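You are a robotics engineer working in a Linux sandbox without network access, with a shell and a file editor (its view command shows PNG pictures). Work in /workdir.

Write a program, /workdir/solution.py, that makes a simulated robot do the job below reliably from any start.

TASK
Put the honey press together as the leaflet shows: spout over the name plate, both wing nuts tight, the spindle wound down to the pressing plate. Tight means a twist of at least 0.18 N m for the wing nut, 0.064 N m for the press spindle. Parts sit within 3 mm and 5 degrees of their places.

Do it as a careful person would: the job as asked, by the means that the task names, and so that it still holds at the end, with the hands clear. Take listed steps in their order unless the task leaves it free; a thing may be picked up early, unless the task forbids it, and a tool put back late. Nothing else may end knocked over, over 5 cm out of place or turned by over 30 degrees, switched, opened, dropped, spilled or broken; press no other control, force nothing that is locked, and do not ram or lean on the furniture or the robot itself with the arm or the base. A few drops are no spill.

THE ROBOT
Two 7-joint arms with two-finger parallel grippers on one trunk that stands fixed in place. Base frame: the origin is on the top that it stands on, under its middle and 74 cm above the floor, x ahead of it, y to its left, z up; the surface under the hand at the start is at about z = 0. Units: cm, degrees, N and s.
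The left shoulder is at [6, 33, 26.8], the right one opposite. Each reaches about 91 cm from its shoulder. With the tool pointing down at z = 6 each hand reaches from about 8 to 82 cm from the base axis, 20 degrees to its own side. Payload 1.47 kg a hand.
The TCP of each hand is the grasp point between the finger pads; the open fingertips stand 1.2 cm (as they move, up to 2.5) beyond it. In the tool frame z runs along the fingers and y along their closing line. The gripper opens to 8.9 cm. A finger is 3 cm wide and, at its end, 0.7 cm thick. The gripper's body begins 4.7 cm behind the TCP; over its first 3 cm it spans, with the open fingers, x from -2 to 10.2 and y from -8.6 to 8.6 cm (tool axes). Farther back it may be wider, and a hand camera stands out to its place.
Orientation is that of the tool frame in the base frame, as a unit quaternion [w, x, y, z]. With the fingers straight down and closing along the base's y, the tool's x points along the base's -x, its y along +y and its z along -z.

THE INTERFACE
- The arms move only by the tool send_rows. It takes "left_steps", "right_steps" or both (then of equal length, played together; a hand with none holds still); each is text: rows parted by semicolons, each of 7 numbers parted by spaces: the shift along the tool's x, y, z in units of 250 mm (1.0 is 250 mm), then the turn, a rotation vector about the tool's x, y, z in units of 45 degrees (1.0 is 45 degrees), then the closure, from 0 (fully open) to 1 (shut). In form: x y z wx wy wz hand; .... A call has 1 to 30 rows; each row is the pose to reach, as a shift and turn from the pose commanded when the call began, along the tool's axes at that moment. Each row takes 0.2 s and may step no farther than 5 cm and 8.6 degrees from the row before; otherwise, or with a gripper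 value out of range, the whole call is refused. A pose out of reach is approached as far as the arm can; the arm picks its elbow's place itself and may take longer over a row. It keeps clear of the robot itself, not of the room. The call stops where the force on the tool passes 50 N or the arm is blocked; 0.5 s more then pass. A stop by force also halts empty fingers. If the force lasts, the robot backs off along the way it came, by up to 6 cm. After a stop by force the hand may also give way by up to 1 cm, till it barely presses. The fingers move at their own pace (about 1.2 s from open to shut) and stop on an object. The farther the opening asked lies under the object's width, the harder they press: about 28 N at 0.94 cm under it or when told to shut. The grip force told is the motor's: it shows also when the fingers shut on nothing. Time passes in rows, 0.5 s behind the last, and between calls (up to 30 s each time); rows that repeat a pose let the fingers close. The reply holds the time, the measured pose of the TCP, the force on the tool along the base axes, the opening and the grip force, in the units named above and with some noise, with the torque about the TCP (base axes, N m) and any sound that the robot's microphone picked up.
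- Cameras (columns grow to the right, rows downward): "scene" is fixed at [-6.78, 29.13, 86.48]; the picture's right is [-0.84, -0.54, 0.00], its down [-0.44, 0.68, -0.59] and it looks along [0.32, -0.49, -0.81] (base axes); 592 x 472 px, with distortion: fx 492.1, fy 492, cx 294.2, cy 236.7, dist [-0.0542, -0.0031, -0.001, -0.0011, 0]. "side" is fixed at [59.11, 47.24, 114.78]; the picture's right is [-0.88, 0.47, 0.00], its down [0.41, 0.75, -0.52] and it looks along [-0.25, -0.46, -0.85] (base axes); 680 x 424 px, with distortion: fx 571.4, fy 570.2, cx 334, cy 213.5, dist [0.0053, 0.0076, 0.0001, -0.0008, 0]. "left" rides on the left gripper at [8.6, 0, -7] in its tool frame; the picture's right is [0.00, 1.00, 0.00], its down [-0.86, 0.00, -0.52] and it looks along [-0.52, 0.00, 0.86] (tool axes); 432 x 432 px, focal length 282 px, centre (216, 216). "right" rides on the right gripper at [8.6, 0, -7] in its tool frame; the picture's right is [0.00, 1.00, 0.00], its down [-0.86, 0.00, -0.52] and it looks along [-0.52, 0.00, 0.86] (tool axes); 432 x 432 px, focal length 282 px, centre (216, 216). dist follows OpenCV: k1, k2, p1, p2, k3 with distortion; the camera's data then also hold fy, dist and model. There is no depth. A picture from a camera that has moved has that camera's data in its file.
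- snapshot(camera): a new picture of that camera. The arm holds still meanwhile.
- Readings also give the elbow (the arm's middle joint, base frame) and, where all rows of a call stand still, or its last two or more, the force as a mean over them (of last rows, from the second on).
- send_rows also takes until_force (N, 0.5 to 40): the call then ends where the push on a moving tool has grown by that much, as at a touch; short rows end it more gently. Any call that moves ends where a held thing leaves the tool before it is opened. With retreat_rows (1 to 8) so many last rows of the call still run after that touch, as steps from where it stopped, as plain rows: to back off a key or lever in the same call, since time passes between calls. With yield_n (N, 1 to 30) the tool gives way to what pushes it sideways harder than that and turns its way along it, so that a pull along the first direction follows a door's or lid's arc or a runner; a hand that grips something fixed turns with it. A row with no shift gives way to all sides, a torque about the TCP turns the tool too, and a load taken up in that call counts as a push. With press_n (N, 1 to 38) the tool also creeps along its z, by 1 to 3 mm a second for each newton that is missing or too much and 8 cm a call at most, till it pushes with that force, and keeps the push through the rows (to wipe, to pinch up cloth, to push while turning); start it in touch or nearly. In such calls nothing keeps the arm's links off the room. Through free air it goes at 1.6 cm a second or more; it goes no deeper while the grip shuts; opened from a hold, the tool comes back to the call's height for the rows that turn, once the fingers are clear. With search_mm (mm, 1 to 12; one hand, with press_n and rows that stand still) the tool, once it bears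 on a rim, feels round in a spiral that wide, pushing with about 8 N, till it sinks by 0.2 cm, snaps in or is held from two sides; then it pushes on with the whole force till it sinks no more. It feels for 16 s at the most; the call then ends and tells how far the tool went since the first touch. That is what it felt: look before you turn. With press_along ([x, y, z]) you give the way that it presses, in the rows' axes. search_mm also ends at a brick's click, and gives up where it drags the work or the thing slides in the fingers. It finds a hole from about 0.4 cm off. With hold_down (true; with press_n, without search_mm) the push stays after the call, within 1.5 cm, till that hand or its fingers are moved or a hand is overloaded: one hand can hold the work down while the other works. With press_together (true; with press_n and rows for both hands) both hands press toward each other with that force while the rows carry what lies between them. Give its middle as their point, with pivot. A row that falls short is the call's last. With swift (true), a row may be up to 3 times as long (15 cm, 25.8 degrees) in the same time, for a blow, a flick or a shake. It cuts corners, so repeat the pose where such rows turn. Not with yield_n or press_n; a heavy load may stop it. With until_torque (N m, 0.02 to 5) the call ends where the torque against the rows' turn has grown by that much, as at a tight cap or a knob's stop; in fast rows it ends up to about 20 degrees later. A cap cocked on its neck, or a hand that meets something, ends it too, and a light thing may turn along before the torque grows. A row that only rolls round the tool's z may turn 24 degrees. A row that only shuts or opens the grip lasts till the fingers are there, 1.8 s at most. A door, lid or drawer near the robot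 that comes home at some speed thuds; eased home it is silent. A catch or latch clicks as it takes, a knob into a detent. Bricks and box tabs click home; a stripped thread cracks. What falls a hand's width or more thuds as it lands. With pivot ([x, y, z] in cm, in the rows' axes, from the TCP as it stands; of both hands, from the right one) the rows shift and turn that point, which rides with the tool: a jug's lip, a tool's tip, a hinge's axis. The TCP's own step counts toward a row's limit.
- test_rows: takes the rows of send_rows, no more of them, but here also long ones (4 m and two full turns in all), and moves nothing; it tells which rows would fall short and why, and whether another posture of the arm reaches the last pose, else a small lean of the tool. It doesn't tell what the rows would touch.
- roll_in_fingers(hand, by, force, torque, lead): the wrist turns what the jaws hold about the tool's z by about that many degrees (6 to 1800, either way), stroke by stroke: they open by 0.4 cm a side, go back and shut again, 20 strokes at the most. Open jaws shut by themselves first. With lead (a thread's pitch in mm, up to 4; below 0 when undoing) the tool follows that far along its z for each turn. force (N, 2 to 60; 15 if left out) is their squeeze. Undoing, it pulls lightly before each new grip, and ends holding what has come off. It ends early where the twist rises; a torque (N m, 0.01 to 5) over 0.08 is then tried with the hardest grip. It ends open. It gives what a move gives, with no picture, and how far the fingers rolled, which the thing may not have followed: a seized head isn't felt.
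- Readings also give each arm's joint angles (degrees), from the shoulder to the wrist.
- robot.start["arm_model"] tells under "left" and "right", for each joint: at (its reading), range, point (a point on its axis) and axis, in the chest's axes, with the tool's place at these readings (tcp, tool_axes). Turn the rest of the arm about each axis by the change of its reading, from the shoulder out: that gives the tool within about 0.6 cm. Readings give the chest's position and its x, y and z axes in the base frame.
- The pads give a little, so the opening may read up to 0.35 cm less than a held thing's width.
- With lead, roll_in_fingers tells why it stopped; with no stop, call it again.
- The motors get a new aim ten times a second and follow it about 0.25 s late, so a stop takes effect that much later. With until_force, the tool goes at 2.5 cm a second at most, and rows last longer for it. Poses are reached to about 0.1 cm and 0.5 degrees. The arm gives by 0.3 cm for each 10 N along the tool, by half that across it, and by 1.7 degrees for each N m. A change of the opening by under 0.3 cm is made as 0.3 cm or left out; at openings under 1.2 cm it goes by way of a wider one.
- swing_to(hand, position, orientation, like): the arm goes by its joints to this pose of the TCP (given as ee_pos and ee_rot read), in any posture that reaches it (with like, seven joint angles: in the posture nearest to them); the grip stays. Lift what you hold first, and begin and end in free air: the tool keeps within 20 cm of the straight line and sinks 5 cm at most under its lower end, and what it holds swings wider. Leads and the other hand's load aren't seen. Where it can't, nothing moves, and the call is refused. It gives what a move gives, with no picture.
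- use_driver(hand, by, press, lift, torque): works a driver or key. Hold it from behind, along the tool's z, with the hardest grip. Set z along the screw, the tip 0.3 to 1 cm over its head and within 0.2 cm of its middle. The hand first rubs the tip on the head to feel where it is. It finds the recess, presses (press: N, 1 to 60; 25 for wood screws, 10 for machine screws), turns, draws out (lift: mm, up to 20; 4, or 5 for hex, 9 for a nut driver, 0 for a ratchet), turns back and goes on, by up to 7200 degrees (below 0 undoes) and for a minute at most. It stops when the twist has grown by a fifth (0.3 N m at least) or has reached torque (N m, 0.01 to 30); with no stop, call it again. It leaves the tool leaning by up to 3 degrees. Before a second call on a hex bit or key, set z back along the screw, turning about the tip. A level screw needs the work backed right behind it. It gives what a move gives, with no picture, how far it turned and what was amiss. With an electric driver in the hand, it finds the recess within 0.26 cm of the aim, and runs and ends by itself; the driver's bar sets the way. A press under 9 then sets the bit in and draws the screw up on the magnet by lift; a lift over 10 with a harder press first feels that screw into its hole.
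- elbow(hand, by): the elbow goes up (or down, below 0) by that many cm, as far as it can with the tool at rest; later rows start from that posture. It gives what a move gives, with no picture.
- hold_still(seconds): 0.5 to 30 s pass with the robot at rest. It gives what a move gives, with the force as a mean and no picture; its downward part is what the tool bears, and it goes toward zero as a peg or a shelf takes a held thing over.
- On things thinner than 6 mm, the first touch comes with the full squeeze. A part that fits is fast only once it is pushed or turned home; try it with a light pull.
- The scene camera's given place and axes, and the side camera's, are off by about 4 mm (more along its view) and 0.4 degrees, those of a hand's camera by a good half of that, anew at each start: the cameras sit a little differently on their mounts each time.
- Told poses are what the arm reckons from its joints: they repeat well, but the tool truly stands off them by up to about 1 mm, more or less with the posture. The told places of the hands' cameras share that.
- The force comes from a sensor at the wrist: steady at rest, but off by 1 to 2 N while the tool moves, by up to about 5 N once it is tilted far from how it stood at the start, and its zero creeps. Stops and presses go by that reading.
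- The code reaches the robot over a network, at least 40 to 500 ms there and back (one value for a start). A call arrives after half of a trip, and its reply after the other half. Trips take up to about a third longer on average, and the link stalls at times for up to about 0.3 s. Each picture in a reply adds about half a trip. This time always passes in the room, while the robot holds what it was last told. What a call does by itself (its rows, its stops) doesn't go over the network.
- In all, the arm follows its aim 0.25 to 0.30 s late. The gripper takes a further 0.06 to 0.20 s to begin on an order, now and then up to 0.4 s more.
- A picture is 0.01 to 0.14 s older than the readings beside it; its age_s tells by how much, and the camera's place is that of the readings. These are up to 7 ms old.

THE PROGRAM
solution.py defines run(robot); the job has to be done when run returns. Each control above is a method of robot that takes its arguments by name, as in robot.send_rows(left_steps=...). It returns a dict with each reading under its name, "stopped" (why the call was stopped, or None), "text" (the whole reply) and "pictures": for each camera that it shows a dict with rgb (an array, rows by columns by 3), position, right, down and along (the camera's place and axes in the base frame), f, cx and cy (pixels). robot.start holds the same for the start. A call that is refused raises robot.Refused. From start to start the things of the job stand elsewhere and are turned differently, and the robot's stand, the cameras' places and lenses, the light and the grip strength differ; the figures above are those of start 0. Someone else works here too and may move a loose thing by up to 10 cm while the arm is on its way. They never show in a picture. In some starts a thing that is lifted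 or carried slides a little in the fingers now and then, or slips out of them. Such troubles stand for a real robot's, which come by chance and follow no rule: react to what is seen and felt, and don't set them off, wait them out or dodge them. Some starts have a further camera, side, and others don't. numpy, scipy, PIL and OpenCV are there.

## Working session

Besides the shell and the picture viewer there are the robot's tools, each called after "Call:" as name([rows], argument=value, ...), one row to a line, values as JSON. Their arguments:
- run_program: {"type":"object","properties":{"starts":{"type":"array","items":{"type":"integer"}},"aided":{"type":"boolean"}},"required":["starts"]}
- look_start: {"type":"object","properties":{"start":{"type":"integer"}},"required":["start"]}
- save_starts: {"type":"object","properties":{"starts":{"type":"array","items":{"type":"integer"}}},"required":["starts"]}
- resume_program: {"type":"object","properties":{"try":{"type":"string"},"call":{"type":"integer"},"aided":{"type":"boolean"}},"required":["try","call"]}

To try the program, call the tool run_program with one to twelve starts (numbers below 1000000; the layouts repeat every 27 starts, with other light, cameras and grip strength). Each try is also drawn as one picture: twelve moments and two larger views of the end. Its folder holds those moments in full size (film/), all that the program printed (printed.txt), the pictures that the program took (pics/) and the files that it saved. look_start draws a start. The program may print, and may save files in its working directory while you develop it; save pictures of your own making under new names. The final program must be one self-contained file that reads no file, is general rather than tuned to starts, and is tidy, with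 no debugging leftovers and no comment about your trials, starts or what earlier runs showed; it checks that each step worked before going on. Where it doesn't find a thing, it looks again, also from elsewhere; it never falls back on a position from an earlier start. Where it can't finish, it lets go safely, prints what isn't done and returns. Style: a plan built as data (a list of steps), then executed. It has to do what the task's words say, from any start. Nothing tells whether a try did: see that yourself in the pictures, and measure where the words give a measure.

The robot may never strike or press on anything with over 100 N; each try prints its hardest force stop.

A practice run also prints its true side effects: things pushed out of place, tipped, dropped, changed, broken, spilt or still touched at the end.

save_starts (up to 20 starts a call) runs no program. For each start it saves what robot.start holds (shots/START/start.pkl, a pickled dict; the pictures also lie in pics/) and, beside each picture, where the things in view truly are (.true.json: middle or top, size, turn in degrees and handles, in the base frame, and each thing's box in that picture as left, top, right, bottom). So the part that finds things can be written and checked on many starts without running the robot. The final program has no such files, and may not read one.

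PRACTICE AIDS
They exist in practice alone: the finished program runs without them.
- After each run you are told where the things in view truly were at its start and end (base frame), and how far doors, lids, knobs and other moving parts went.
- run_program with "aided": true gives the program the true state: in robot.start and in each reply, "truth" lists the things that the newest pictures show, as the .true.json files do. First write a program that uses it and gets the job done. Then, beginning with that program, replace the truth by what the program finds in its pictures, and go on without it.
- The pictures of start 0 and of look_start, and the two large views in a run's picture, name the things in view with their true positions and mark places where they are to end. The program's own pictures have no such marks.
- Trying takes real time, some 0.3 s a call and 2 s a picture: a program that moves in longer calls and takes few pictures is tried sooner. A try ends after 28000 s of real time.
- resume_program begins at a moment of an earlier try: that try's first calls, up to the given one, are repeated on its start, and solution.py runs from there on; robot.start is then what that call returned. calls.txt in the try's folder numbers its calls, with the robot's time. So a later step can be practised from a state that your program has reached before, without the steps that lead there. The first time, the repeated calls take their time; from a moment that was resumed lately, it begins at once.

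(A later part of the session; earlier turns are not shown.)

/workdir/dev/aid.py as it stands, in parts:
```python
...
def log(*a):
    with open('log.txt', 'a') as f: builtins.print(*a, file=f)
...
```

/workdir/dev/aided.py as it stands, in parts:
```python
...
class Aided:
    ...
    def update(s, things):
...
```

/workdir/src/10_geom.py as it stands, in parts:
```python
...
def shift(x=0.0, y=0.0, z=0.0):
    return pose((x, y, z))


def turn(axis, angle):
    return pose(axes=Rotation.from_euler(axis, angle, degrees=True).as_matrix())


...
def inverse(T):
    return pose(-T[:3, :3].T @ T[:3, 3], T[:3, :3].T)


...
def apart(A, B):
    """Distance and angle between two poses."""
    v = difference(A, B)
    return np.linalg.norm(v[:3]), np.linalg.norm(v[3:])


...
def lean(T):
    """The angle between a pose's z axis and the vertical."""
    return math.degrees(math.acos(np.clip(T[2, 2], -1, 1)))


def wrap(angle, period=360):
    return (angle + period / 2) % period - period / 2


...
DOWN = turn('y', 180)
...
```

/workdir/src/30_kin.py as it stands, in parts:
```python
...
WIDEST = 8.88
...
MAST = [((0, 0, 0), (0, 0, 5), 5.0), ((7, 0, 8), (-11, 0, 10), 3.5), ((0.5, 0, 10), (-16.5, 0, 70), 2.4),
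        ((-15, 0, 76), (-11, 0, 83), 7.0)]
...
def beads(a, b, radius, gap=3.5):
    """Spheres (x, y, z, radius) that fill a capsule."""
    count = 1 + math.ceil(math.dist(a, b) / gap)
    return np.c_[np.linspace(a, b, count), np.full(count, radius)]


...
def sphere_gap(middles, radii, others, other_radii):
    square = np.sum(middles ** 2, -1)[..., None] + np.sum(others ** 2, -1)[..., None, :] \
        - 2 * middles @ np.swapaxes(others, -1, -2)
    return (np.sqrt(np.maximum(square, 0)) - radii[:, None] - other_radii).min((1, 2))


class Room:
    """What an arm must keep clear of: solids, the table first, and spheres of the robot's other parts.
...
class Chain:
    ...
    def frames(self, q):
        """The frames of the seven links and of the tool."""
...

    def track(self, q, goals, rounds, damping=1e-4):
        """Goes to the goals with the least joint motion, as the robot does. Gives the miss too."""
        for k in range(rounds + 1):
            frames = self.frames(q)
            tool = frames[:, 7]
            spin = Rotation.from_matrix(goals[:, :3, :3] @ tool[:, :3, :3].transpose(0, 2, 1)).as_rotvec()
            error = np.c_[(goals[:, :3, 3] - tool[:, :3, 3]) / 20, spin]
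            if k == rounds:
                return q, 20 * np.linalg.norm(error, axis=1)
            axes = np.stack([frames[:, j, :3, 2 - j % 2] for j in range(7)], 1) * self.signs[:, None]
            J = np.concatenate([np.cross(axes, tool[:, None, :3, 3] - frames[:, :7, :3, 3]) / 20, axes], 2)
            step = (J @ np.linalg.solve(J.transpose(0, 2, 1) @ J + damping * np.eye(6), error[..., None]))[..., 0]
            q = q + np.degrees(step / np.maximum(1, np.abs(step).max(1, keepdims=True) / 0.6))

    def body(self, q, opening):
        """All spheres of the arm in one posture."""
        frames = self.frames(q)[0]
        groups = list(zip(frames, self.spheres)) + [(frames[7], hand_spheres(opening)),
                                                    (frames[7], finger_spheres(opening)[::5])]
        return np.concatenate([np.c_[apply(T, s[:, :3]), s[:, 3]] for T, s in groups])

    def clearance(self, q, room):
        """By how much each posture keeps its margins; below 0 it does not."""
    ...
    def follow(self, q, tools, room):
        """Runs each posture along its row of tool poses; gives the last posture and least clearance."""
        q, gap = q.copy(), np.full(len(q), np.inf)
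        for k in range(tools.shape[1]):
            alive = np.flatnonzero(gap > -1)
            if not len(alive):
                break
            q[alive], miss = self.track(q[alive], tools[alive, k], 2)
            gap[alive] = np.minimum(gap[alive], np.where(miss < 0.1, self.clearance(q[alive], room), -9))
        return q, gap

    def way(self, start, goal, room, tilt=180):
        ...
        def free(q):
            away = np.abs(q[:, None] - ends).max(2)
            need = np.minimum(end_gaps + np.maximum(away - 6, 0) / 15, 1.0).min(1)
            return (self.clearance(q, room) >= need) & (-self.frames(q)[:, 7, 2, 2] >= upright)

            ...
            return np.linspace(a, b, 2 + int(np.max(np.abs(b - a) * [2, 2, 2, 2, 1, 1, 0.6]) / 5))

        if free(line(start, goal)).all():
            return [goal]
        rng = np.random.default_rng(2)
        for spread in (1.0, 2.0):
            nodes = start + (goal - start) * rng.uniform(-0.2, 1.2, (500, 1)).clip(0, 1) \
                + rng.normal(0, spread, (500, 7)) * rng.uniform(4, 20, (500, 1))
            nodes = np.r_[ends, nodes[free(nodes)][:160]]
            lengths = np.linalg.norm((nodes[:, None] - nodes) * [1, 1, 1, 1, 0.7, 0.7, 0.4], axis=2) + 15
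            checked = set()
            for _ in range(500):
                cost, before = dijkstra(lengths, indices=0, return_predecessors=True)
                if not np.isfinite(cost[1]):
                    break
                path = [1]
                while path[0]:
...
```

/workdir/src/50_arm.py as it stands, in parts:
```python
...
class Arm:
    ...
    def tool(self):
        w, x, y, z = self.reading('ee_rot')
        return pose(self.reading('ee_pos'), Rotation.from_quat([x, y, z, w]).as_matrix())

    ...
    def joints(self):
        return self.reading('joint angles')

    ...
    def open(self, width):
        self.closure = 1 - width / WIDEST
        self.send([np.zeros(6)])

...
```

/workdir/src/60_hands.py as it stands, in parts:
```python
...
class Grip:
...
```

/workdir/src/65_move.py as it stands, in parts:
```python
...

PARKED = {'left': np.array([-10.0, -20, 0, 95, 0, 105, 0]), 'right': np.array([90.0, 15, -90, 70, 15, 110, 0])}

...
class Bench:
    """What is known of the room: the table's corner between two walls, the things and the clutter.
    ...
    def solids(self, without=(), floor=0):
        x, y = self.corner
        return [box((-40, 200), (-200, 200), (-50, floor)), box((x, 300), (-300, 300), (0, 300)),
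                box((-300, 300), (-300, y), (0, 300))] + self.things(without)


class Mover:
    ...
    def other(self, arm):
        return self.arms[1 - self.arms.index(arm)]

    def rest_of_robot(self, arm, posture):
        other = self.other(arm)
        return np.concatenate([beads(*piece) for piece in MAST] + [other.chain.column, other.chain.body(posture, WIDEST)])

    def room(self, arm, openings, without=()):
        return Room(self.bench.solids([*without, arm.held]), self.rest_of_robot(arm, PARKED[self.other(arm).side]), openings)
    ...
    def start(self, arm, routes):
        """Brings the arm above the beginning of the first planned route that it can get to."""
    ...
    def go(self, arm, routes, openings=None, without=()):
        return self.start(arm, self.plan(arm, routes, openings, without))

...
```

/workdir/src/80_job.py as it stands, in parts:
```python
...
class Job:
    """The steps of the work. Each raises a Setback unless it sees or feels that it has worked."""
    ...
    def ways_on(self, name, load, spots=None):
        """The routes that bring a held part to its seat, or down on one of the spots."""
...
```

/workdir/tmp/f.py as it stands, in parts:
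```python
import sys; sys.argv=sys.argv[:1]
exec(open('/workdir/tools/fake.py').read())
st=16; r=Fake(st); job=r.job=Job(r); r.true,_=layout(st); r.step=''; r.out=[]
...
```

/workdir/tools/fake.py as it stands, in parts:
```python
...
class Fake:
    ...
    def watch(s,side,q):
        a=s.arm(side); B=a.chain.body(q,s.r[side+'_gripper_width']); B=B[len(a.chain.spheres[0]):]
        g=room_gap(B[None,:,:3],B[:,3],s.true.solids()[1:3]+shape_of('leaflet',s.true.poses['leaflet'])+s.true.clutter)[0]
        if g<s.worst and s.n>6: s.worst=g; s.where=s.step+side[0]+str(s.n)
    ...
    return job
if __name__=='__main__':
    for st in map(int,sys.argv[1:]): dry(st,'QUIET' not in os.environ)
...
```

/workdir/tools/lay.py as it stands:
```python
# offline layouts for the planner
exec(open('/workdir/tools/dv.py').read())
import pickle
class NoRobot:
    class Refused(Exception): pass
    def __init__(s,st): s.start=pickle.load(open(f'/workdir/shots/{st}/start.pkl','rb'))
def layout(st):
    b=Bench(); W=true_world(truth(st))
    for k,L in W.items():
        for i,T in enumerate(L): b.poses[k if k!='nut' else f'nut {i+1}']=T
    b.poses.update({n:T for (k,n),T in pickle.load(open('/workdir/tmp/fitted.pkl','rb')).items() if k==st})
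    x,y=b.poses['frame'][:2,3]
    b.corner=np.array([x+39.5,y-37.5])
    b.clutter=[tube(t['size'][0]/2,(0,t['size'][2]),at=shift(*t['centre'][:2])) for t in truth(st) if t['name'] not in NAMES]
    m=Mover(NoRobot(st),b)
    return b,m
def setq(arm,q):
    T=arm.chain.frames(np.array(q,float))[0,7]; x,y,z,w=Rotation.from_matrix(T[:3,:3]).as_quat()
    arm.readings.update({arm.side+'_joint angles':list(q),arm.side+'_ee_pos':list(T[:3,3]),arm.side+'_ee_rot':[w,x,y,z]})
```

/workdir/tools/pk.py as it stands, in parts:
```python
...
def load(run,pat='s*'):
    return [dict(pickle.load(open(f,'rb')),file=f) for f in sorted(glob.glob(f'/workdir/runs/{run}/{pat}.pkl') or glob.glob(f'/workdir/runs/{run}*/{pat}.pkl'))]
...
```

```bash
cd /workdir && cat > tools/state.py <<'EOF'
# rebuilds a Job from a snapshot of a run, on the kinematic fake robot
import sys; _argv=sys.argv; sys.argv=sys.argv[:1]
exec(open('/workdir/tools/fake.py').read().replace("if __name__=='__main__':","if False:"))
sys.argv=_argv
def state(run,n):
    f=[f for f in sorted(glob.glob(f'/workdir/runs/{run}/s*.pkl')) if int(os.path.basename(f)[1:5])<=n][-1]
    d=pickle.load(open(f,'rb')); e=d['extra']; st=int(run.split('start')[1])%27
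    r=Fake(st); r.r.update({k:v for k,v in d['reply'].items() if k.startswith(('left_','right_'))}); r.start.update(r.r); job=r.job=Job(r); r.true,_=layout(st); r.step=''; r.out=[]; r.width=d['reply'][d['cam']+'_gripper_width']
    job.poses.update(e['poses']); job.bench.corner=e['corner']; job.scout.mounted=set(e['mounted']); job.bench.clutter=e.get('clutter',r.true.clutter); job.scout.calibrated=set(job.mover.arms)
    arm=job.mover.arms[d['cam']=='left']; arm.held,arm.load=e['held'],e['load']
    if arm.held: arm.grip=e.get('grip') or Grip(inverse(arm.load),arm.opening,arm.opening+1.5)
    return job,arm
EOF
cat > tmp/h.py <<'EOF'
exec(open('/workdir/tools/state.py').read())
_sw=Fake.swing_to
def sw(s,hand,like,**kw):
    a=s.arm(hand); P=a.chain.frames(np.linspace(a.joints,like,7))[:,7]; print('  swing',a.joints.round(),'->',np.round(like),'\n     z',P[:,2,3].round(),'xy',P[[0,3,6],:2,3].round().tolist(),'tilt',np.round([180-lean(T) for T in P]),'turn %.0f'%apart(P[0],P[-1])[1]); return _sw(s,hand,like,**kw)
Fake.swing_to=sw
for run,n in (('017_start11',127),('017_start11',854),('017_start16',608)):
    job,arm=state(run,n); print(run,n,arm.held)
    job.mover.go(arm, job.ways_on(arm.held, arm.load), (arm.opening, arm.grip.opening))
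EOF
python3 tmp/h.py; python3 - <<'EOF'
import re,glob
for f in sorted(glob.glob('/workdir/runs/017*/log.txt')):
    t=open(f).read(); print(f, t.count('swing_to r'), t.count('swing_to l'), 'dq>12:', [x for x in re.findall(r'dq ([\d.]+)',t) if float(x)>12])
EOF
sed -n '/#13[3-9] /p;/#14[0-9] /p' runs/017_start12/log.txt | cut -c1-260
```

```text
017_start11 127 pan
  swing [-22.  -2.  96. 113. -10.  76. -48.] -> [-12. -39.  61. 127.   9.  80. -90.] 
     z [25. 23. 23. 23. 24. 25. 27.] xy [[22.0, 8.0], [26.0, 0.0], [29.0, -7.0]] tilt [15. 19. 22. 24. 26. 26. 25.] turn 11
  swing [-12. -39.  61. 127.   9.  80. -90.] -> [ -13.  -55.   50.  142.   24.   79. -102.] 
     z [27. 26. 26. 26. 25. 25. 25.] xy [[29.0, -7.0], [28.0, -10.0], [28.0, -13.0]] tilt [25. 24. 22. 21. 19. 17. 15.] turn 13
017_start11 854 nut 2
  swing [  25.  -38.   32.  145.   20.   70. -158.] -> [ 30. -27.  29. 141.  -2.  75. -88.] 
     z [23. 23. 23. 22. 22. 22. 22.] xy [[20.0, -5.0], [22.0, -8.0], [24.0, -10.0]] tilt [ 0.  3.  6.  9. 13. 16. 19.] turn 61
  swing [ 30. -27.  29. 141.  -2.  75. -88.] -> [ 86.  14.   2. 126. -68. 108. 143.] 
     z [22. 22. 22. 22. 23. 25. 27.] xy [[24.0, -10.0], [28.0, -11.0], [32.0, -2.0]] tilt [19. 29. 40. 52. 64. 77. 90.] turn 175
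017_start16 608 nut 1
  swing [ -21.   27.   80.  113.  -63.   55. -100.] -> [-19. -17.  74. 130. -36.  72.  75.] 
     z [23. 23. 23. 23. 23. 24. 25.] xy [[48.0, 7.0], [44.0, -1.0], [39.0, -11.0]] tilt [30. 32. 35. 39. 43. 48. 52.] turn 178
  swing [-19. -17.  74. 130. -36.  72.  75.] -> [-13. -31.  73. 140. -25.  78. 123.] 
     z [25. 24. 24. 24. 23. 23. 23.] xy [[39.0, -11.0], [36.0, -13.0], [32.0, -16.0]] tilt [52. 54. 55. 56. 57. 59. 60.] turn 51
/workdir/runs/017_start1/log.txt 23 1 dq>12: []
/workdir/runs/017_start11/log.txt 64 4 dq>12: ['31.7']
/workdir/runs/017_start12/log.txt 20 5 dq>12: []
/workdir/runs/017_start16/log.txt 40 1 dq>12: []
/workdir/runs/017_start8/log.txt 35 1 dq>12: []
  #133 t199 hold_still r {'seconds': 0.5} p[48.11, -20.22, 48.65] F[0.0, 0.3, -0.1] T[-0.05, -0.01, 0.01] w8.88 g0    
  #135 t201 send_rows l  p[15.06, -23.43, 21.75] F[0.4, 0.6, 0.4] T[-0.09, 0.04, 0.02] w8.88 g0    
  #136 t204 swing_to l  p[22.9, -17.16, 22.68] F[-0.2, 0.2, 0.3] T[-0.02, -0.04, 0.0] w8.88 g0 dq 1.0   q[41.6, 15.7, 31.0, 99.5, -2.4, 69.7, -85.6]
  #137 t208 swing_to l  p[12.52, -10.45, 15.85] F[0.2, 0.1, 0.6] T[-0.03, 0.03, 0.0] w8.88 g0 dq 1.8   q[55.0, 13.3, 32.5, 112.9, -14.4, 73.3, 17.1]
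  #138 t210 hold_still r {'seconds': 1.5} p[48.12, -20.22, 48.64] F[-0.1, 0.1, -0.5] T[-0.01, -0.01, 0.01] w8.88 g0    
  #139 t212 hold_still r {'seconds': 1.5} p[48.12, -20.22, 48.64] F[-0.3, 0.3, -0.1] T[-0.04, -0.04, 0.02] w8.88 g0    
  #140 t213 send_rows l  p[12.5, -10.46, 20.86] F[0.6, 0.7, 0.1] T[-0.11, 0.08, 0.01] w8.88 g0   left hand out of reach, approached as far as the arm can: row 4 (row 4: the arm would meet the other arm; short by 1.3 cm and 0.0 degrees) q[54.5, 9.7, 33.1, 108.4
  #141 t214 send_rows l  p[12.5, -10.45, 20.84] F[0.6, 0.8, 0.2] T[-0.12, 0.08, 0.0] w8.88 g0   left hand out of reach, approached as far as the arm can: row 1 (row 1: the arm would meet the other arm; short by 1.3 cm and 0.0 degrees) q[54.5, 9.8, 33.1, 108.4,
  #142 t215 send_rows l  p[12.5, -10.45, 20.84] F[0.5, 0.5, 0.4] T[-0.09, 0.07, 0.01] w8.88 g0   left hand out of reach, approached as far as the arm can: row 1 (row 1: the arm would meet the other arm; short by 1.3 cm and 0.0 degrees) q[54.5, 9.8, 33.1, 108.4
  #143 t217 hold_still r {'seconds': 1.5} p[48.12, -20.22, 48.64] F[0.2, 0.3, -0.4] T[-0.05, 0.02, 0.01] w8.88 g0    
  #144 t219 hold_still r {'seconds': 1.5} p[48.12, -20.22, 48.64] F[-0.2, 0.3, -0.1] T[-0.03, -0.03, 0.02] w8.88 g0    
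  #145 t220 send_rows l  p[12.5, -10.45, 20.84] F[0.4, 0.5, 0.4] T[-0.09, 0.06, 0.0] w8.88 g0   left hand out of reach, approached as far as the arm can: row 1 (row 1: the arm would meet the other arm; short by 1.3 cm and 0.0 degrees) q[54.5, 9.8, 33.1, 108.4,
  #146 t220 send_rows l  p[12.5, -10.45, 20.84] F[0.4, 0.6, 0.4] T[-0.1, 0.06, 0.0] w8.88 g0   left hand out of reach, approached as far as the arm can: row 1 (row 1: the arm would meet the other arm; short by 1.3 cm and 0.0 degrees) q[54.5, 9.8, 33.1, 108.4, 
  #147 t221 send_rows l  p[12.5, -10.45, 20.84] F[0.4, 0.9, 0.4] T[-0.14, 0.06, 0.0] w8.88 g0   left hand out of reach, approached as far as the arm can: row 1 (row 1: the arm would meet the other arm; short by 1.3 cm and 0.0 degrees) q[54.5, 9.8, 33.1, 108.4,
  #148 t223 hold_still r {'seconds': 1.5} p[48.12, -20.22, 48.64] F[-0.1, 0.3, -0.1] T[-0.04, -0.02, 0.02] w8.88 g0    
  #149 t225 hold_still r {'seconds': 1.5} p[48.12, -20.22, 48.64] F[-0.2, 0.2, -0.1] T[-0.03, -0.03, 0.02] w8.88 g0    
```

```bash
cd /workdir && cat > tmp/h.py <<'EOF'
exec(open('/workdir/tools/state.py').read())
job,arm=state('017_start12',134); R,L=job.mover.arms
def gap(ql,qr):
    a=L.chain.body(np.array(ql,float),8.88); b=R.chain.body(np.array(qr,float),8.88)
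    D=np.linalg.norm(a[:,None,:3]-b[:,:3],axis=2)-a[:,None,3]-b[:,3]; i,j=np.unravel_index(D.argmin(),D.shape); return D.min().round(1),a[i],b[j]
print(R.joints, gap([54.5, 9.7, 33.1, 108.4,-14,80,17],R.joints), gap([55.0, 13.3, 32.5, 112.9, -14.4, 73.3, 17.1],R.joints))
# left postures at work
rng=np.random.default_rng(0); N=3000
G=np.array([shift(rng.uniform(10,50),rng.uniform(-35,0),rng.uniform(2,32))@turn('z',rng.uniform(0,360))@DOWN@turn('y',rng.uniform(-30,50)) for _ in range(N)])
q,m=L.chain.track(np.tile([20,10,20,100,0,70,0.],(N,1))+rng.normal(0,15,(N,7)),G,30,1e-2); q=wrap(q)
bench=Bench(); bench.corner=np.array([67.5,-48.]); bench.clutter=[]
room=Room(bench.solids(),np.concatenate([beads(*p) for p in MAST]+[R.chain.column]),[8.88])
ok=(m<.1)&(L.chain.clearance(q,room)>0); q=q[ok][:250]; print(len(q))
B=np.array([L.chain.body(x,8.88) for x in q])[:,::2]
roomR=Room(bench.solids(),np.concatenate([beads(*p) for p in MAST]+[L.chain.column]),[8.88],np.zeros((0,4)))
def score(qr):
    b=R.chain.body(qr,8.88)[len(R.chain.spheres[0])::2]; g=sphere_gap(B[...,:3],B[0,:,3],b[:,:3],b[:,3]); return np.mean(g>4),R.chain.clearance(qr[None],roomR)[0]
print('now',score(PARKED['right']))
for qr in ([0,-50,0,100,0,90,0],[0,-50,0,90,0,110,0],[-20,-50,20,90,0,110,0],[-30,-55,25,90,15,120,0],[-30,-55,25,80,15,120,0],[-30,-60,20,100,20,110,0],[-30,-60,20,75,20,120,0],[-25,-45,20,75,20,120,0]):
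    qr=np.array(qr,float); F=R.chain.frames(qr)[0]; print(qr,score(qr),'tool',F[7,:3,3],F[7,:3,2],'elbow',F[3,:3,3],'wrist',F[5,:3,3])
print(R.chain.limits)
EOF
python3 tmp/h.py | sed 's/np.float64//g'
```

```text
[ 90.1  13.1 -87.8  70.2  13.  109.4   1.3] ((2.2), array([  9.61, -17.87,  45.38,   4.2 ]), array([  7.97, -27.29,  50.93,   4.7 ])) ((3.3), array([  9.72, -17.92,  40.25,   4.2 ]), array([  5.97, -29.36,  42.37,   4.7 ]))
250
now ((0.812), (4.375))
[  0. -50.   0. 100.   0.  90.   0.] ((0.916), (1.4099999999999984)) tool [ 29.85 -32.99  63.58] [ 0.64  0.   -0.77] elbow [-13.09 -32.99  49.65] wrist [  8.16 -32.99  77.6 ]
[  0. -50.   0.  90.   0. 110.   0.] ((0.916), (1.4099999999999984)) tool [ 21.91 -32.99  63.29] [ 0.5   0.   -0.87] elbow [-13.09 -32.99  49.65] wrist [  2.99 -32.99  80.86]
[-20. -50.  20.  90.   0. 110.   0.] ((0.852), (6.875)) tool [ 24.03 -25.65  61.53] [ 0.44 -0.29 -0.85] elbow [-11.52 -24.71  49.4 ] wrist [  6.35 -18.75  79.04]
[-30. -55.  25.  90.  15. 120.   0.] ((0.78), (6.25)) tool [ 20.85 -18.29  56.89] [ 0.32 -0.19 -0.93] elbow [-11.33 -20.43  47.49] wrist [  5.83 -13.63  77.37]
[-30. -55.  25.  80.  15. 120.   0.] ((0.82), (3.5352653021139986)) tool [ 18.78 -15.9   61.68] [ 0.47 -0.21 -0.86] elbow [-11.33 -20.43  47.49] wrist [  0.46 -11.44  79.32]
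[-30. -60.  20. 100.  20. 110.   0.] ((0.768), (6.0)) tool [ 23.44 -19.74  56.2 ] [ 0.43 -0.09 -0.9 ] elbow [-12.96 -19.98  45.71] wrist [  6.05 -17.1   75.1 ]
[-30. -60.  20.  75.  20. 120.   0.] ((0.844), (-1.2660107463306565)) tool [ 14.08 -13.76  64.91] [ 0.62 -0.15 -0.77] elbow [-12.96 -19.98  45.71] wrist [ -7.26 -11.    79.18]
[-25. -45.  20.  75.  20. 120.   0.] ((0.84), (5.0)) tool [ 21.4  -17.33  64.29] [ 0.44  0.   -0.9 ] elbow [ -8.88 -24.08  51.  ] wrist [  3.85 -18.29  83.21]
[[-175. -116. -175.   -3. -175.  -95. -175.]
 [ 175.  118.  175.  181.  175.  178.  175.]]
```

```bash
cd /workdir && python3 - <<'EOF'
def sub(f, a, b):
    s = open(f).read(); assert s.count(a) == 1, (f, s.count(a), a[:50]); open(f, 'w').write(s.replace(a, b))
f='src/30_kin.py'
sub(f, """    def track(self, q, goals""", """    def jacobian(self, frames):
        \"\"\"The transposed Jacobians, with 20 cm counted as one radian.\"\"\"
        axes = np.stack([frames[:, j, :3, 2 - j % 2] for j in range(7)], 1) * self.signs[:, None]
        return np.concatenate([np.cross(axes, frames[:, 7:, :3, 3] - frames[:, :7, :3, 3]) / 20, axes], 2)

    def steadiness(self, q):
        \"\"\"Below 0 for postures so near to a singular one that the elbow's way cannot be foreseen.\"\"\"
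        J = self.jacobian(self.frames(q))
        return 12 * (np.sqrt(np.abs(np.linalg.eigvalsh(J.transpose(0, 2, 1) @ J)[:, 0])) - 0.2)

    def track(self, q, goals""")
sub(f, """            axes = np.stack([frames[:, j, :3, 2 - j % 2] for j in range(7)], 1) * self.signs[:, None]
            J = np.concatenate([np.cross(axes, tool[:, None, :3, 3] - frames[:, :7, :3, 3]) / 20, axes], 2)
""", """            J = self.jacobian(frames)
""")
sub(f, """            gap[alive] = np.minimum(gap[alive], np.where(miss < 0.1, self.clearance(q[alive], room), -9))
""", """            gap[alive] = np.min([gap[alive], np.where(miss < 0.1, self.steadiness(q[alive]), -9),
                                 self.clearance(q[alive], room)], 0)
""")
sub(f, "nodes = np.r_[ends, nodes[free(nodes)][:160]]", "nodes = np.r_[ends, nodes[free(nodes) & (self.steadiness(nodes) > 0)][:160]]")
f='src/65_move.py'
sub(f, "np.array([90.0, 15, -90, 70, 15, 110, 0])", "np.array([-8.0, -50, 8, 95, 0, 105, 0])")
sub(f, """        return np.concatenate([beads(*piece) for piece in MAST] + [other.chain.column, other.chain.body(posture, WIDEST)])
""", """        return np.concatenate([beads(*piece) for piece in MAST]
                              + [other.chain.column, other.chain.body(posture, WIDEST) + [0, 0, 0, 2.5]])
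""")
EOF
f() { grep -v '^  #' $1 | grep -v '^>\|^!!!\|    found [^n]\|corner' | awk '/sits bar True/{p=1} p' | cut -c1-200; }; f runs/017_start11/log.txt | head -70
```

```text
    sits bar True
    inspected nut 1 [ 34.05 -40.06   0.98] h-116.1 l89.5 sup 0.61 n156 err[-0.03 -0.08  0.08] dh-0.1
    sits nut 1 False
    errand nut 1 4 seat left tilt 30 w4.0 q [  80.   52.  -10.   48.  -16.   61. -125.]
    refit nut 1 [ 33.68 -39.87   0.97] h-115.7 l89.6 sup 0.62 n43 d[-0.   -0.02  0.42  0.04  0.4   0.  ] err[-0.41  0.11  0.07] dh0.3
    refit nut 1 [ 33.6  -39.79   0.86] h-115.6 l89.7 sup 0.57 n103 d[-0.04 -0.11  0.11  0.12  0.1   0.1 ] err[-0.49  0.19 -0.04] dh0.4
    in hand nut 1 [ 33.77 -39.81  21.32] h-115.6 l89.6 sups [0.59 0.59 0.59 0.6  0.59 0.59 0.24 0.24 0.22 0.26 0.3 ] n103 d [ 0.04 -0.06  0.23 -0.09  0.08  0.05] err[-0.33  0.16 -0.08] dh-0.6
    in hand nut 1 [ 33.01 -18.35  20.48] h-30.0 l0.1 sups [0.61 0.62 0.62 0.62 0.41 0.62 0.61 0.61 0.61 0.43 0.59] n120 d [ 0.03 -0.06  0.21  0.02  0.19 -0.07] err[-0.1  -0.06  0.38] dh0.0
    press [ 32.91 -10.54   0.04] h0.0 l0.1 sup 0.53 n175 d[-0.08 -0.03  0.04 -0.04 -0.11  0.13] err[-0.09 -0.04  0.04] dh0.0
    in hand nut 1 [ 32.88 -18.32  16.67] h-30.1 l0.3 sups [0.6  0.6  0.6  0.6  0.59 0.59 0.58 0.59 0.57 0.44 0.55] n120 d [ 0.04 -0.09  0.12  0.15 -0.3  -0.05] err[-0.03 -0.04  0.47] dh-0.1
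    press [ 32.89 -10.56   0.04] h-0.0 l0.1 sup 0.52 n147 d[-0.09 -0.05  0.04 -0.01 -0.1   0.07] err[-0.11 -0.06  0.04] dh-0.0
    in hand nut 1 [ 32.94 -18.41  16.58] h-30.0 l1.0 sups [0.6  0.61 0.61 0.61 0.6  0.6  0.59 0.59 0.58 0.44 0.57] n122 d [ 0.04 -0.08  0.11  0.79  0.01  0.09] err[-0.06 -0.11  0.48] dh0.0
    press [ 32.85 -10.54   0.02] h-0.1 l0.1 sup 0.53 n151 d[-0.13 -0.02  0.02 -0.01 -0.14 -0.01] err[-0.15 -0.04  0.02] dh-0.1
    in hand nut 1 [ 32.79 -18.15  16.9 ] h-30.2 l0.4 sups [0.56 0.56 0.56 0.56 0.47 0.54 0.51 0.51 0.5  0.45 0.48] n122 d [ 0.03 -0.04 -0.17  1.08 -0.1   0.11] err[-0.02 -0.06  0.4 ] dh-0.2
    press [ 32.85 -10.57   0.02] h-0.4 l0.2 sup 0.51 n153 d[-0.13 -0.05  0.02 -0.05 -0.17 -0.27] err[-0.15 -0.07  0.02] dh-0.4
    in hand nut 1 [ 32.79 -18.35  16.56] h-30.2 l0.2 sups [0.57 0.58 0.58 0.58 0.58 0.56 0.56 0.56 0.55 0.47 0.54] n122 d [ 0.03 -0.04 -0.18  1.15 -0.06  0.2 ] err[-0.01 -0.05  0.36] dh-0.2
    press [ 32.82 -10.6    0.02] h-0.2 l0.2 sup 0.49 n154 d[-0.16 -0.08  0.02 -0.03 -0.18 -0.16] err[-0.18 -0.1   0.02] dh-0.2
!! put_on: the nut does not go into its place
    found nut 1 [31.74 16.83  0.97] h68.4 l88.1 sup 0.63 n158
    found nut 2 [21.82 -4.83  0.92] h-67.6 l89.2 sup 0.60 n230
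    inspected nut 1 [31.79 17.01  0.99] h64.4 l90.1 sup 0.59 n152 err[-0.02 -0.07  0.09] dh0.4
    sits nut 1 False
    errand nut 1 4 seat right tilt 30 w4.0 q [26. 25. 30. 89. 18. 75. 74.]
    refit nut 1 [31.8  16.98  0.99] h64.3 l90.1 sup 0.63 n48 d[-0.02 -0.    0.02  0.01 -0.11  0.  ] err[-0.01 -0.1   0.09] dh0.3
    refit nut 1 [31.82 16.98  0.99] h65.1 l90.1 sup 0.64 n96 d[0.01 0.   0.01 0.   0.83 0.11] err[ 0.01 -0.1   0.09] dh1.1
    in hand nut 1 [31.84 17.01 21.21] h64.2 l90.2 sups [0.62 0.62 0.62 0.62 0.61 0.61 0.62 0.62 0.62 0.61 0.34] n106 d [-0.05  0.1  -0.03 -0.15  1.1  -0.65] err[ 0.03 -0.08  0.01] dh0.2
    in hand nut 1 [ 33.04 -18.28  20.93] h29.9 l1.0 sups [0.62 0.62 0.62 0.62 0.62 0.61 0.6  0.6  0.59 0.45 0.58] n114 d [-0.08  0.11 -0.1   0.83  1.52 -0.3 ] err[ 0.07 -0.13  0.03] dh-1.1
    press [ 32.97 -10.57  -0.01] h-0.4 l0.1 sup 0.59 n194 d[-0.01 -0.05 -0.01  0.03 -0.07 -0.28] err[-0.03 -0.07 -0.01] dh-0.4
    in hand nut 1 [ 32.91 -18.37  16.56] h29.7 l1.1 sups [0.63 0.64 0.63 0.63 0.63 0.62 0.61 0.61 0.61 0.53 0.59] n114 d [-0.09  0.12 -0.14  1.47  1.79 -0.36] err[ 0.04 -0.12  0.16] dh-0.3
    press [ 32.93 -10.55  -0.03] h-0.3 l0.1 sup 0.58 n160 d[-0.05 -0.03 -0.03  0.02 -0.09 -0.22] err[-0.07 -0.05 -0.03] dh-0.3
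    inspected nut 1 [ 32.93 -18.34  15.82] h-14.3 l0.3 sup 0.60 n161 err[ 0.03 -0.04  0.02] dh0.7
    press [ 32.94 -10.53  -0.01] h-0.2 l0.1 sup 0.59 n928 d[-0.04 -0.02 -0.01 -0.02 -0.1  -0.17] err[-0.06 -0.03 -0.01] dh-0.2
    sits nut 1 True
    refit nut 1 [ 32.94 -18.37  15.84] h-14.4 l0.0 sup 0.60 n172 d[-0.01 -0.03  0.02  0.02  0.   -0.03] err[ 0.04 -0.07  0.04] dh0.6
    inspected nut 1 [ 32.92 -18.35  15.12] h-173.8 l0.1 sup 0.61 n154 err[ 0.02 -0.05  0.12] dh0.2
    press [ 32.96 -10.56   0.02] h-0.3 l0.2 sup 0.61 n965 d[ 0.02 -0.02  0.02 -0.03 -0.15 -0.1 ] err[-0.04 -0.06  0.02] dh-0.3
    sits nut 1 True
    inspected nut 2 [21.82 -4.8   0.99] h-66.7 l90.3 sup 0.58 n154 err[ 0.01 -0.03  0.09] dh0.3
    sits nut 2 False
    errand nut 2 4 seat right tilt 0 w4.0 q [  25.  -39.   32.  145.   21.   70. -160.]
    refit nut 2 [21.81 -4.82  0.98] h-67.3 l90.3 sup 0.58 n55 d[ 0.02 -0.    0.02 -0.   -0.63 -0.01] err[-0.   -0.05  0.08] dh-0.3
    refit nut 2 [21.82 -4.83  0.98] h-67.5 l90.3 sup 0.64 n89 d[ 0.01 -0.   -0.01 -0.01 -0.2  -0.02] err[ 0.01 -0.06  0.08] dh-0.5
    in hand nut 2 [21.83 -4.77 21.27] h-66.8 l89.9 sups [0.67 0.67 0.66 0.67 0.66 0.66 0.67 0.66 0.66 0.29 0.42] n106 d [ 0.03  0.07  0.03  0.51 -0.82  0.28] err[-0.07 -0.02  0.07] dh-0.8
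!! put_on: swing_to was refused: it found no way there; nothing moved
    found nut 1 [ 32.96 -18.36  15.1 ] h-173.8 l0.0 sup 0.61 n154
    found nut 2 [21.84  9.88  0.87] h-110.3 l90.4 sup 0.58 n154
    inspected nut 2 [21.84  9.81  0.91] h-111.8 l90.0 sup 0.62 n156 err[ 0.02 -0.08  0.01] dh0.2
    sits nut 2 False
    errand nut 2 0 seat none
    errand nut 2 0 aside none
    errand nut 2 1822 aside right tilt 0 w1.2 q [ -8. -19.  72. 119.  19.  68. -13.]
    errand nut 2 4 seat right tilt 0 w4.0 q [ -7.  -2.  77. 117.   2.  64. -20.]
    refit nut 2 [21.84  9.81  0.91] h-111.6 l90.0 sup 0.64 n44 d[-0.01  0.    0.    0.03  0.14 -0.01] err[ 0.02 -0.07  0.01] dh0.4
    refit nut 2 [21.86  9.82  0.93] h-111.6 l90.0 sup 0.61 n72 d[-0.02  0.01 -0.01 -0.1   0.01 -0.07] err[ 0.04 -0.07  0.03] dh0.4
    in hand nut 2 [21.84  9.89 21.61] h-111.6 l90.0 sups [0.61 0.61 0.6  0.6  0.38 0.42 0.57 0.53 0.57 0.47 0.29] n53 d [ 0.07  0.09 -0.01 -0.08 -0.    0.8 ] err[0.02 0.01 0.01] dh0.4
    inspected nut 2 [20.68  9.43  0.92] h179.5 l90.6 sup 0.62 n146 err[-0.02 -0.07  0.02] dh-0.5
    sits nut 2 False
    errand nut 2 0 seat none
    errand nut 2 0 aside none
    errand nut 2 1761 aside right tilt 0 w1.2 q [   6.   -9.   63.  118.    9.   66. -114.]
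    errand nut 2 4 seat right tilt 0 w4.0 q [  1.  -1.  70. 117.   1.  64. -20.]
    refit nut 2 [20.67  9.43  0.92] h-179.7 l90.8 sup 0.70 n56 d[ 0.01 -0.   -0.01 -0.    0.72  0.  ] err[-0.03 -0.07  0.02] dh0.3
    refit nut 2 [20.67  9.43  0.92] h179.6 l90.4 sup 0.64 n67 d[-0.    0.01  0.   -0.19 -0.64  0.  ] err[-0.03 -0.07  0.02] dh-0.4
    in hand nut 2 [20.63  9.39 21.65] h179.5 l90.2 sups [0.66 0.66 0.62 0.61 0.51 0.59 0.63 0.63 0.62 0.41 0.6 ] n36 d [-0.04  0.05  0.    0.22 -0.29 -0.21] err[-0.05 -0.01  0.05] dh0.5
    inspected nut 2 [20.72  9.5   0.95] h179.0 l90.8 sup 0.65 n134 err[0.04 0.   0.05] dh-0.0
    sits nut 2 False
    errand nut 2 0 seat none
    errand nut 2 0 aside none
    errand nut 2 1777 aside right tilt 0 w1.2 q [  9.  -8.  61. 118.   8.  66.  67.]
    errand nut 2 4 seat right tilt 0 w4.0 q [ 12.  -1.  59. 117.   1.  63. -19.]
```

```bash
cd /workdir && f() { grep -v '^  #' $1 | grep -v '^>\|^!!!\|    found [^n]\|corner\|press\|refit' | awk '/sits bar True/{p=1} p' | cut -c1-170; }; f runs/017_start11/log.txt | tail -n +52 | head -24; echo ======; f runs/017_start16/log.txt | head -60
```

```text
    inspected nut 2 [20.52  9.52  0.88] h-177.5 l90.3 sup 0.58 n98 err[-0.02 -0.08 -0.02] dh0.5
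    sits nut 2 False
    errand nut 2 0 seat none
    errand nut 2 391 aside right tilt 15 w4.0 q [ 30.  17.  51. 100. -16.  85.  -7.]
!! take: the fingers did not close on the nut
    found nut 1 [ 32.96 -18.36  15.1 ] h-173.8 l0.0 sup 0.61 n154
    found nut 2 [20.44  9.7   0.82] h-166.3 l88.5 sup 0.57 n183
    inspected nut 2 [20.48  9.67  0.9 ] h-166.1 l90.5 sup 0.63 n153 err[ 0.02 -0.06  0.  ] dh-0.1
    sits nut 2 False
    errand nut 2 0 seat none
    errand nut 2 0 aside none
    errand nut 2 1761 aside right tilt 0 w1.2 q [  -1.  -13.   69.  119.   13.   67. -132.]
    errand nut 2 4 seat right tilt 30 w4.0 q [ 41.  33.  48.  81. -24. 107.  -0.]
    in hand nut 2 [20.44  9.7  21.75] h-165.4 l90.5 sups [0.66 0.66 0.63 0.63 0.52 0.63 0.64 0.6  0.63 0.4  0.64] n33 d [-0.03 -0.01  0.    0.04 -0.75  0.41] err[-0.02 -0
    inspected nut 2 [21.37  9.5   0.88] h179.0 l90.3 sup 0.62 n134 err[-0.03  0.   -0.02] dh-1.0
    sits nut 2 False
    errand nut 2 0 seat none
    errand nut 2 0 aside none
    errand nut 2 1764 aside right tilt 0 w1.2 q [-24. -31.  80. 115.  32.  74.  45.]
    errand nut 2 4 seat right tilt 0 w4.0 q [-63. -20. 114. 105.  19.  68. -45.]
    in hand nut 2 [21.26  9.41 21.41] h179.3 l89.7 sups [0.58 0.58 0.56 0.57 0.46 0.6  0.57 0.56 0.57 0.49 0.64] n32 d [ -0.01   0.3   -0.03   0.54   0.42 -14.81] err[-0.
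!! put_down: the right arm was stopped: stopped (right hand): the held thing left the tool; the commanded pose is now the measured one
    found nut 1 [ 32.96 -18.36  15.1 ] h-173.8 l0.0 sup 0.61 n154
    found nut 2 [32.47  4.26  0.82] h3.5 l89.2 sup 0.58 n124
======
    sits bar True
    inspected nut 1 [47.42 -4.62  0.92] h-96.8 l89.9 sup 0.56 n160 err[0.02 0.01 0.02] dh0.2
    sits nut 1 False
    errand nut 1 4 seat none
    errand nut 1 465 aside none
    errand nut 1 3320 aside right tilt 0 w1.2 q [-83. -12. 114. 108.  12.  67. -57.]
    errand nut 1 4 seat right tilt 30 w4.0 q [-52.   0. 121. 122. -36.  53. -90.]
    in hand nut 1 [47.37 -4.51 21.2 ] h-98.9 l89.9 sups [0.54 0.54 0.53 0.51 0.5  0.3  0.5  0.5  0.5  0.51 0.39] n43 d [ 0.22  0.1  -0.   -0.    0.51  1.89] err[-0.01  0.
    inspected nut 1 [34.05 10.63  0.92] h-89.4 l90.1 sup 0.57 n149 err[ 0.05 -0.09  0.02] dh-0.4
    sits nut 1 False
    errand nut 1 0 seat none
    errand nut 1 0 aside none
    errand nut 1 1687 aside right tilt 0 w1.2 q [-71. -17. 123. 102.  15.  70. -43.]
    errand nut 1 4 seat right tilt 30 w4.0 q [ -44.  -26.  107.  111.   -3.   49. -111.]
    in hand nut 1 [34.05 10.67 21.65] h-89.6 l90.1 sups [0.55 0.55 0.53 0.52 0.41 0.37 0.48 0.5  0.46 0.36 0.5 ] n40 d [ 0.17 -0.01 -0.    0.03 -0.82  1.12] err[-0.05  0.
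    inspected nut 1 [34.02 16.58  0.92] h-88.4 l89.8 sup 0.58 n147 err[ 0.02 -0.06  0.02] dh-0.4
    sits nut 1 False
    errand nut 1 0 seat none
    errand nut 1 0 aside none
    errand nut 1 1698 aside right tilt 0 w1.2 q [-78. -29. 127.  87.  23.  75. -45.]
    errand nut 1 4 seat right tilt 30 w4.0 q [ -55.  -32.  109.  106.    6.   47. -122.]
    in hand nut 1 [33.86 16.7  21.57] h-89.0 l89.5 sups [0.62 0.62 0.58 0.59 0.55 0.37 0.58 0.58 0.55 0.33 0.6 ] n38 d [ 0.1   0.05 -0.01  0.17 -0.08  1.19] err[-0.04  0.
    inspected nut 1 [40.03 16.66  0.9 ] h-88.1 l89.7 sup 0.58 n149 err[ 0.03 -0.08  0.  ] dh-0.1
    sits nut 1 False
    errand nut 1 0 seat none
    errand nut 1 0 aside none
    errand nut 1 1699 aside right tilt 0 w1.2 q [-78. -53. 101.  75.  52.  91. 118.]
    errand nut 1 4 seat right tilt 30 w4.0 q [-44. -45.  90. 117.  62.  44. 153.]
    in hand nut 1 [39.92 16.71 21.65] h-88.3 l90.0 sups [0.57 0.57 0.56 0.56 0.44 0.38 0.55 0.45 0.55 0.41 0.37] n58 d [ 0.06  0.   -0.01 -0.46 -0.04 -0.08] err[-0.08 -0.
    inspected nut 1 [39.53 17.31  0.88] h-43.5 l89.2 sup 0.58 n149 err[-0.02 -0.1  -0.02] dh-0.5
    sits nut 1 False
    found nut 1 [50.19  6.79  0.93] h-81.9 l94.4 sup 0.57 n167
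    found nut 2 [39.47 17.3   1.03] h-42.7 l91.6 sup 0.57 n120
    inspected nut 1 [50.09  6.87  0.98] h-81.7 l90.0 sup 0.56 n158 err[0.   0.02 0.08] dh0.3
    sits nut 1 False
    errand nut 1 4 seat right tilt 30 w4.0 q [ -22.   27.   80.  113.  -63.   55. -101.]
    in hand nut 1 [50.08  6.92 21.13] h-82.2 l89.6 sups [0.62 0.62 0.62 0.62 0.37 0.61 0.62 0.62 0.62 0.61 0.34] n108 d [ 0.02  0.14  0.09  0.72 -0.17  0.22] err[-0.    0
!! put_on: swing_to was refused: it found no way there; nothing moved
    found nut 1 [17.41  6.85  0.77] h123.1 l88.5 sup 0.51 n211
    found nut 2 [39.51 17.25  1.  ] h-43.8 l91.2 sup 0.57 n120
    inspected nut 1 [17.19  7.09  0.89] h114.7 l90.5 sup 0.54 n158 err[-2.01 -0.98 -0.01] dh-0.3
    sits nut 1 False
    errand nut 1 0 seat none
    errand nut 1 0 aside none
    errand nut 1 1801 aside right tilt 0 w2.2 q [ -4. -28.  67. 124.  27.  70. -64.]
    errand nut 1 4 seat right tilt 30 w4.0 q [ 35.  40.  55.  75. -33. 111.  -3.]
    in hand nut 1 [17.26  7.04 21.51] h115.0 l90.0 sups [0.53 0.53 0.52 0.52 0.34 0.43 0.52 0.51 0.52 0.39 0.42] n65 d [-0.05  0.11 -0.04  0.48 -0.43 -0.09] err[-2.04 -0.
    inspected nut 1 [27.31  9.47  0.91] h-179.7 l91.1 sup 0.58 n133 err[ 0.03 -2.23  0.01] dh-0.7
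    sits nut 1 False
    errand nut 1 0 seat none
    errand nut 1 0 aside none
    errand nut 1 1745 aside right tilt 0 w1.2 q [  6.   4.  58. 111.  -4.  66.  65.]
    errand nut 1 4 seat right tilt 30 w4.0 q [ 34.  40.  56.  74. -34. 112.  -2.]
!! take: the right arm was stopped: stopped in row 6 (right hand): the held thing left the tool; the commanded pose is now the measured one
    found nut 1 [39.48 17.27  0.97] h-42.8 l91.3 sup 0.57 n123
    found nut 2 [25.92  7.97  0.07] h136.8 l0.4 sup 0.51 n208
    inspected nut 1 [39.51 17.34  0.91] h-43.5 l90.6 sup 0.52 n156 err[-0.04 -0.06  0.01] dh-0.5
    sits nut 1 False
    errand nut 1 0 seat none
    errand nut 1 0 aside none
```

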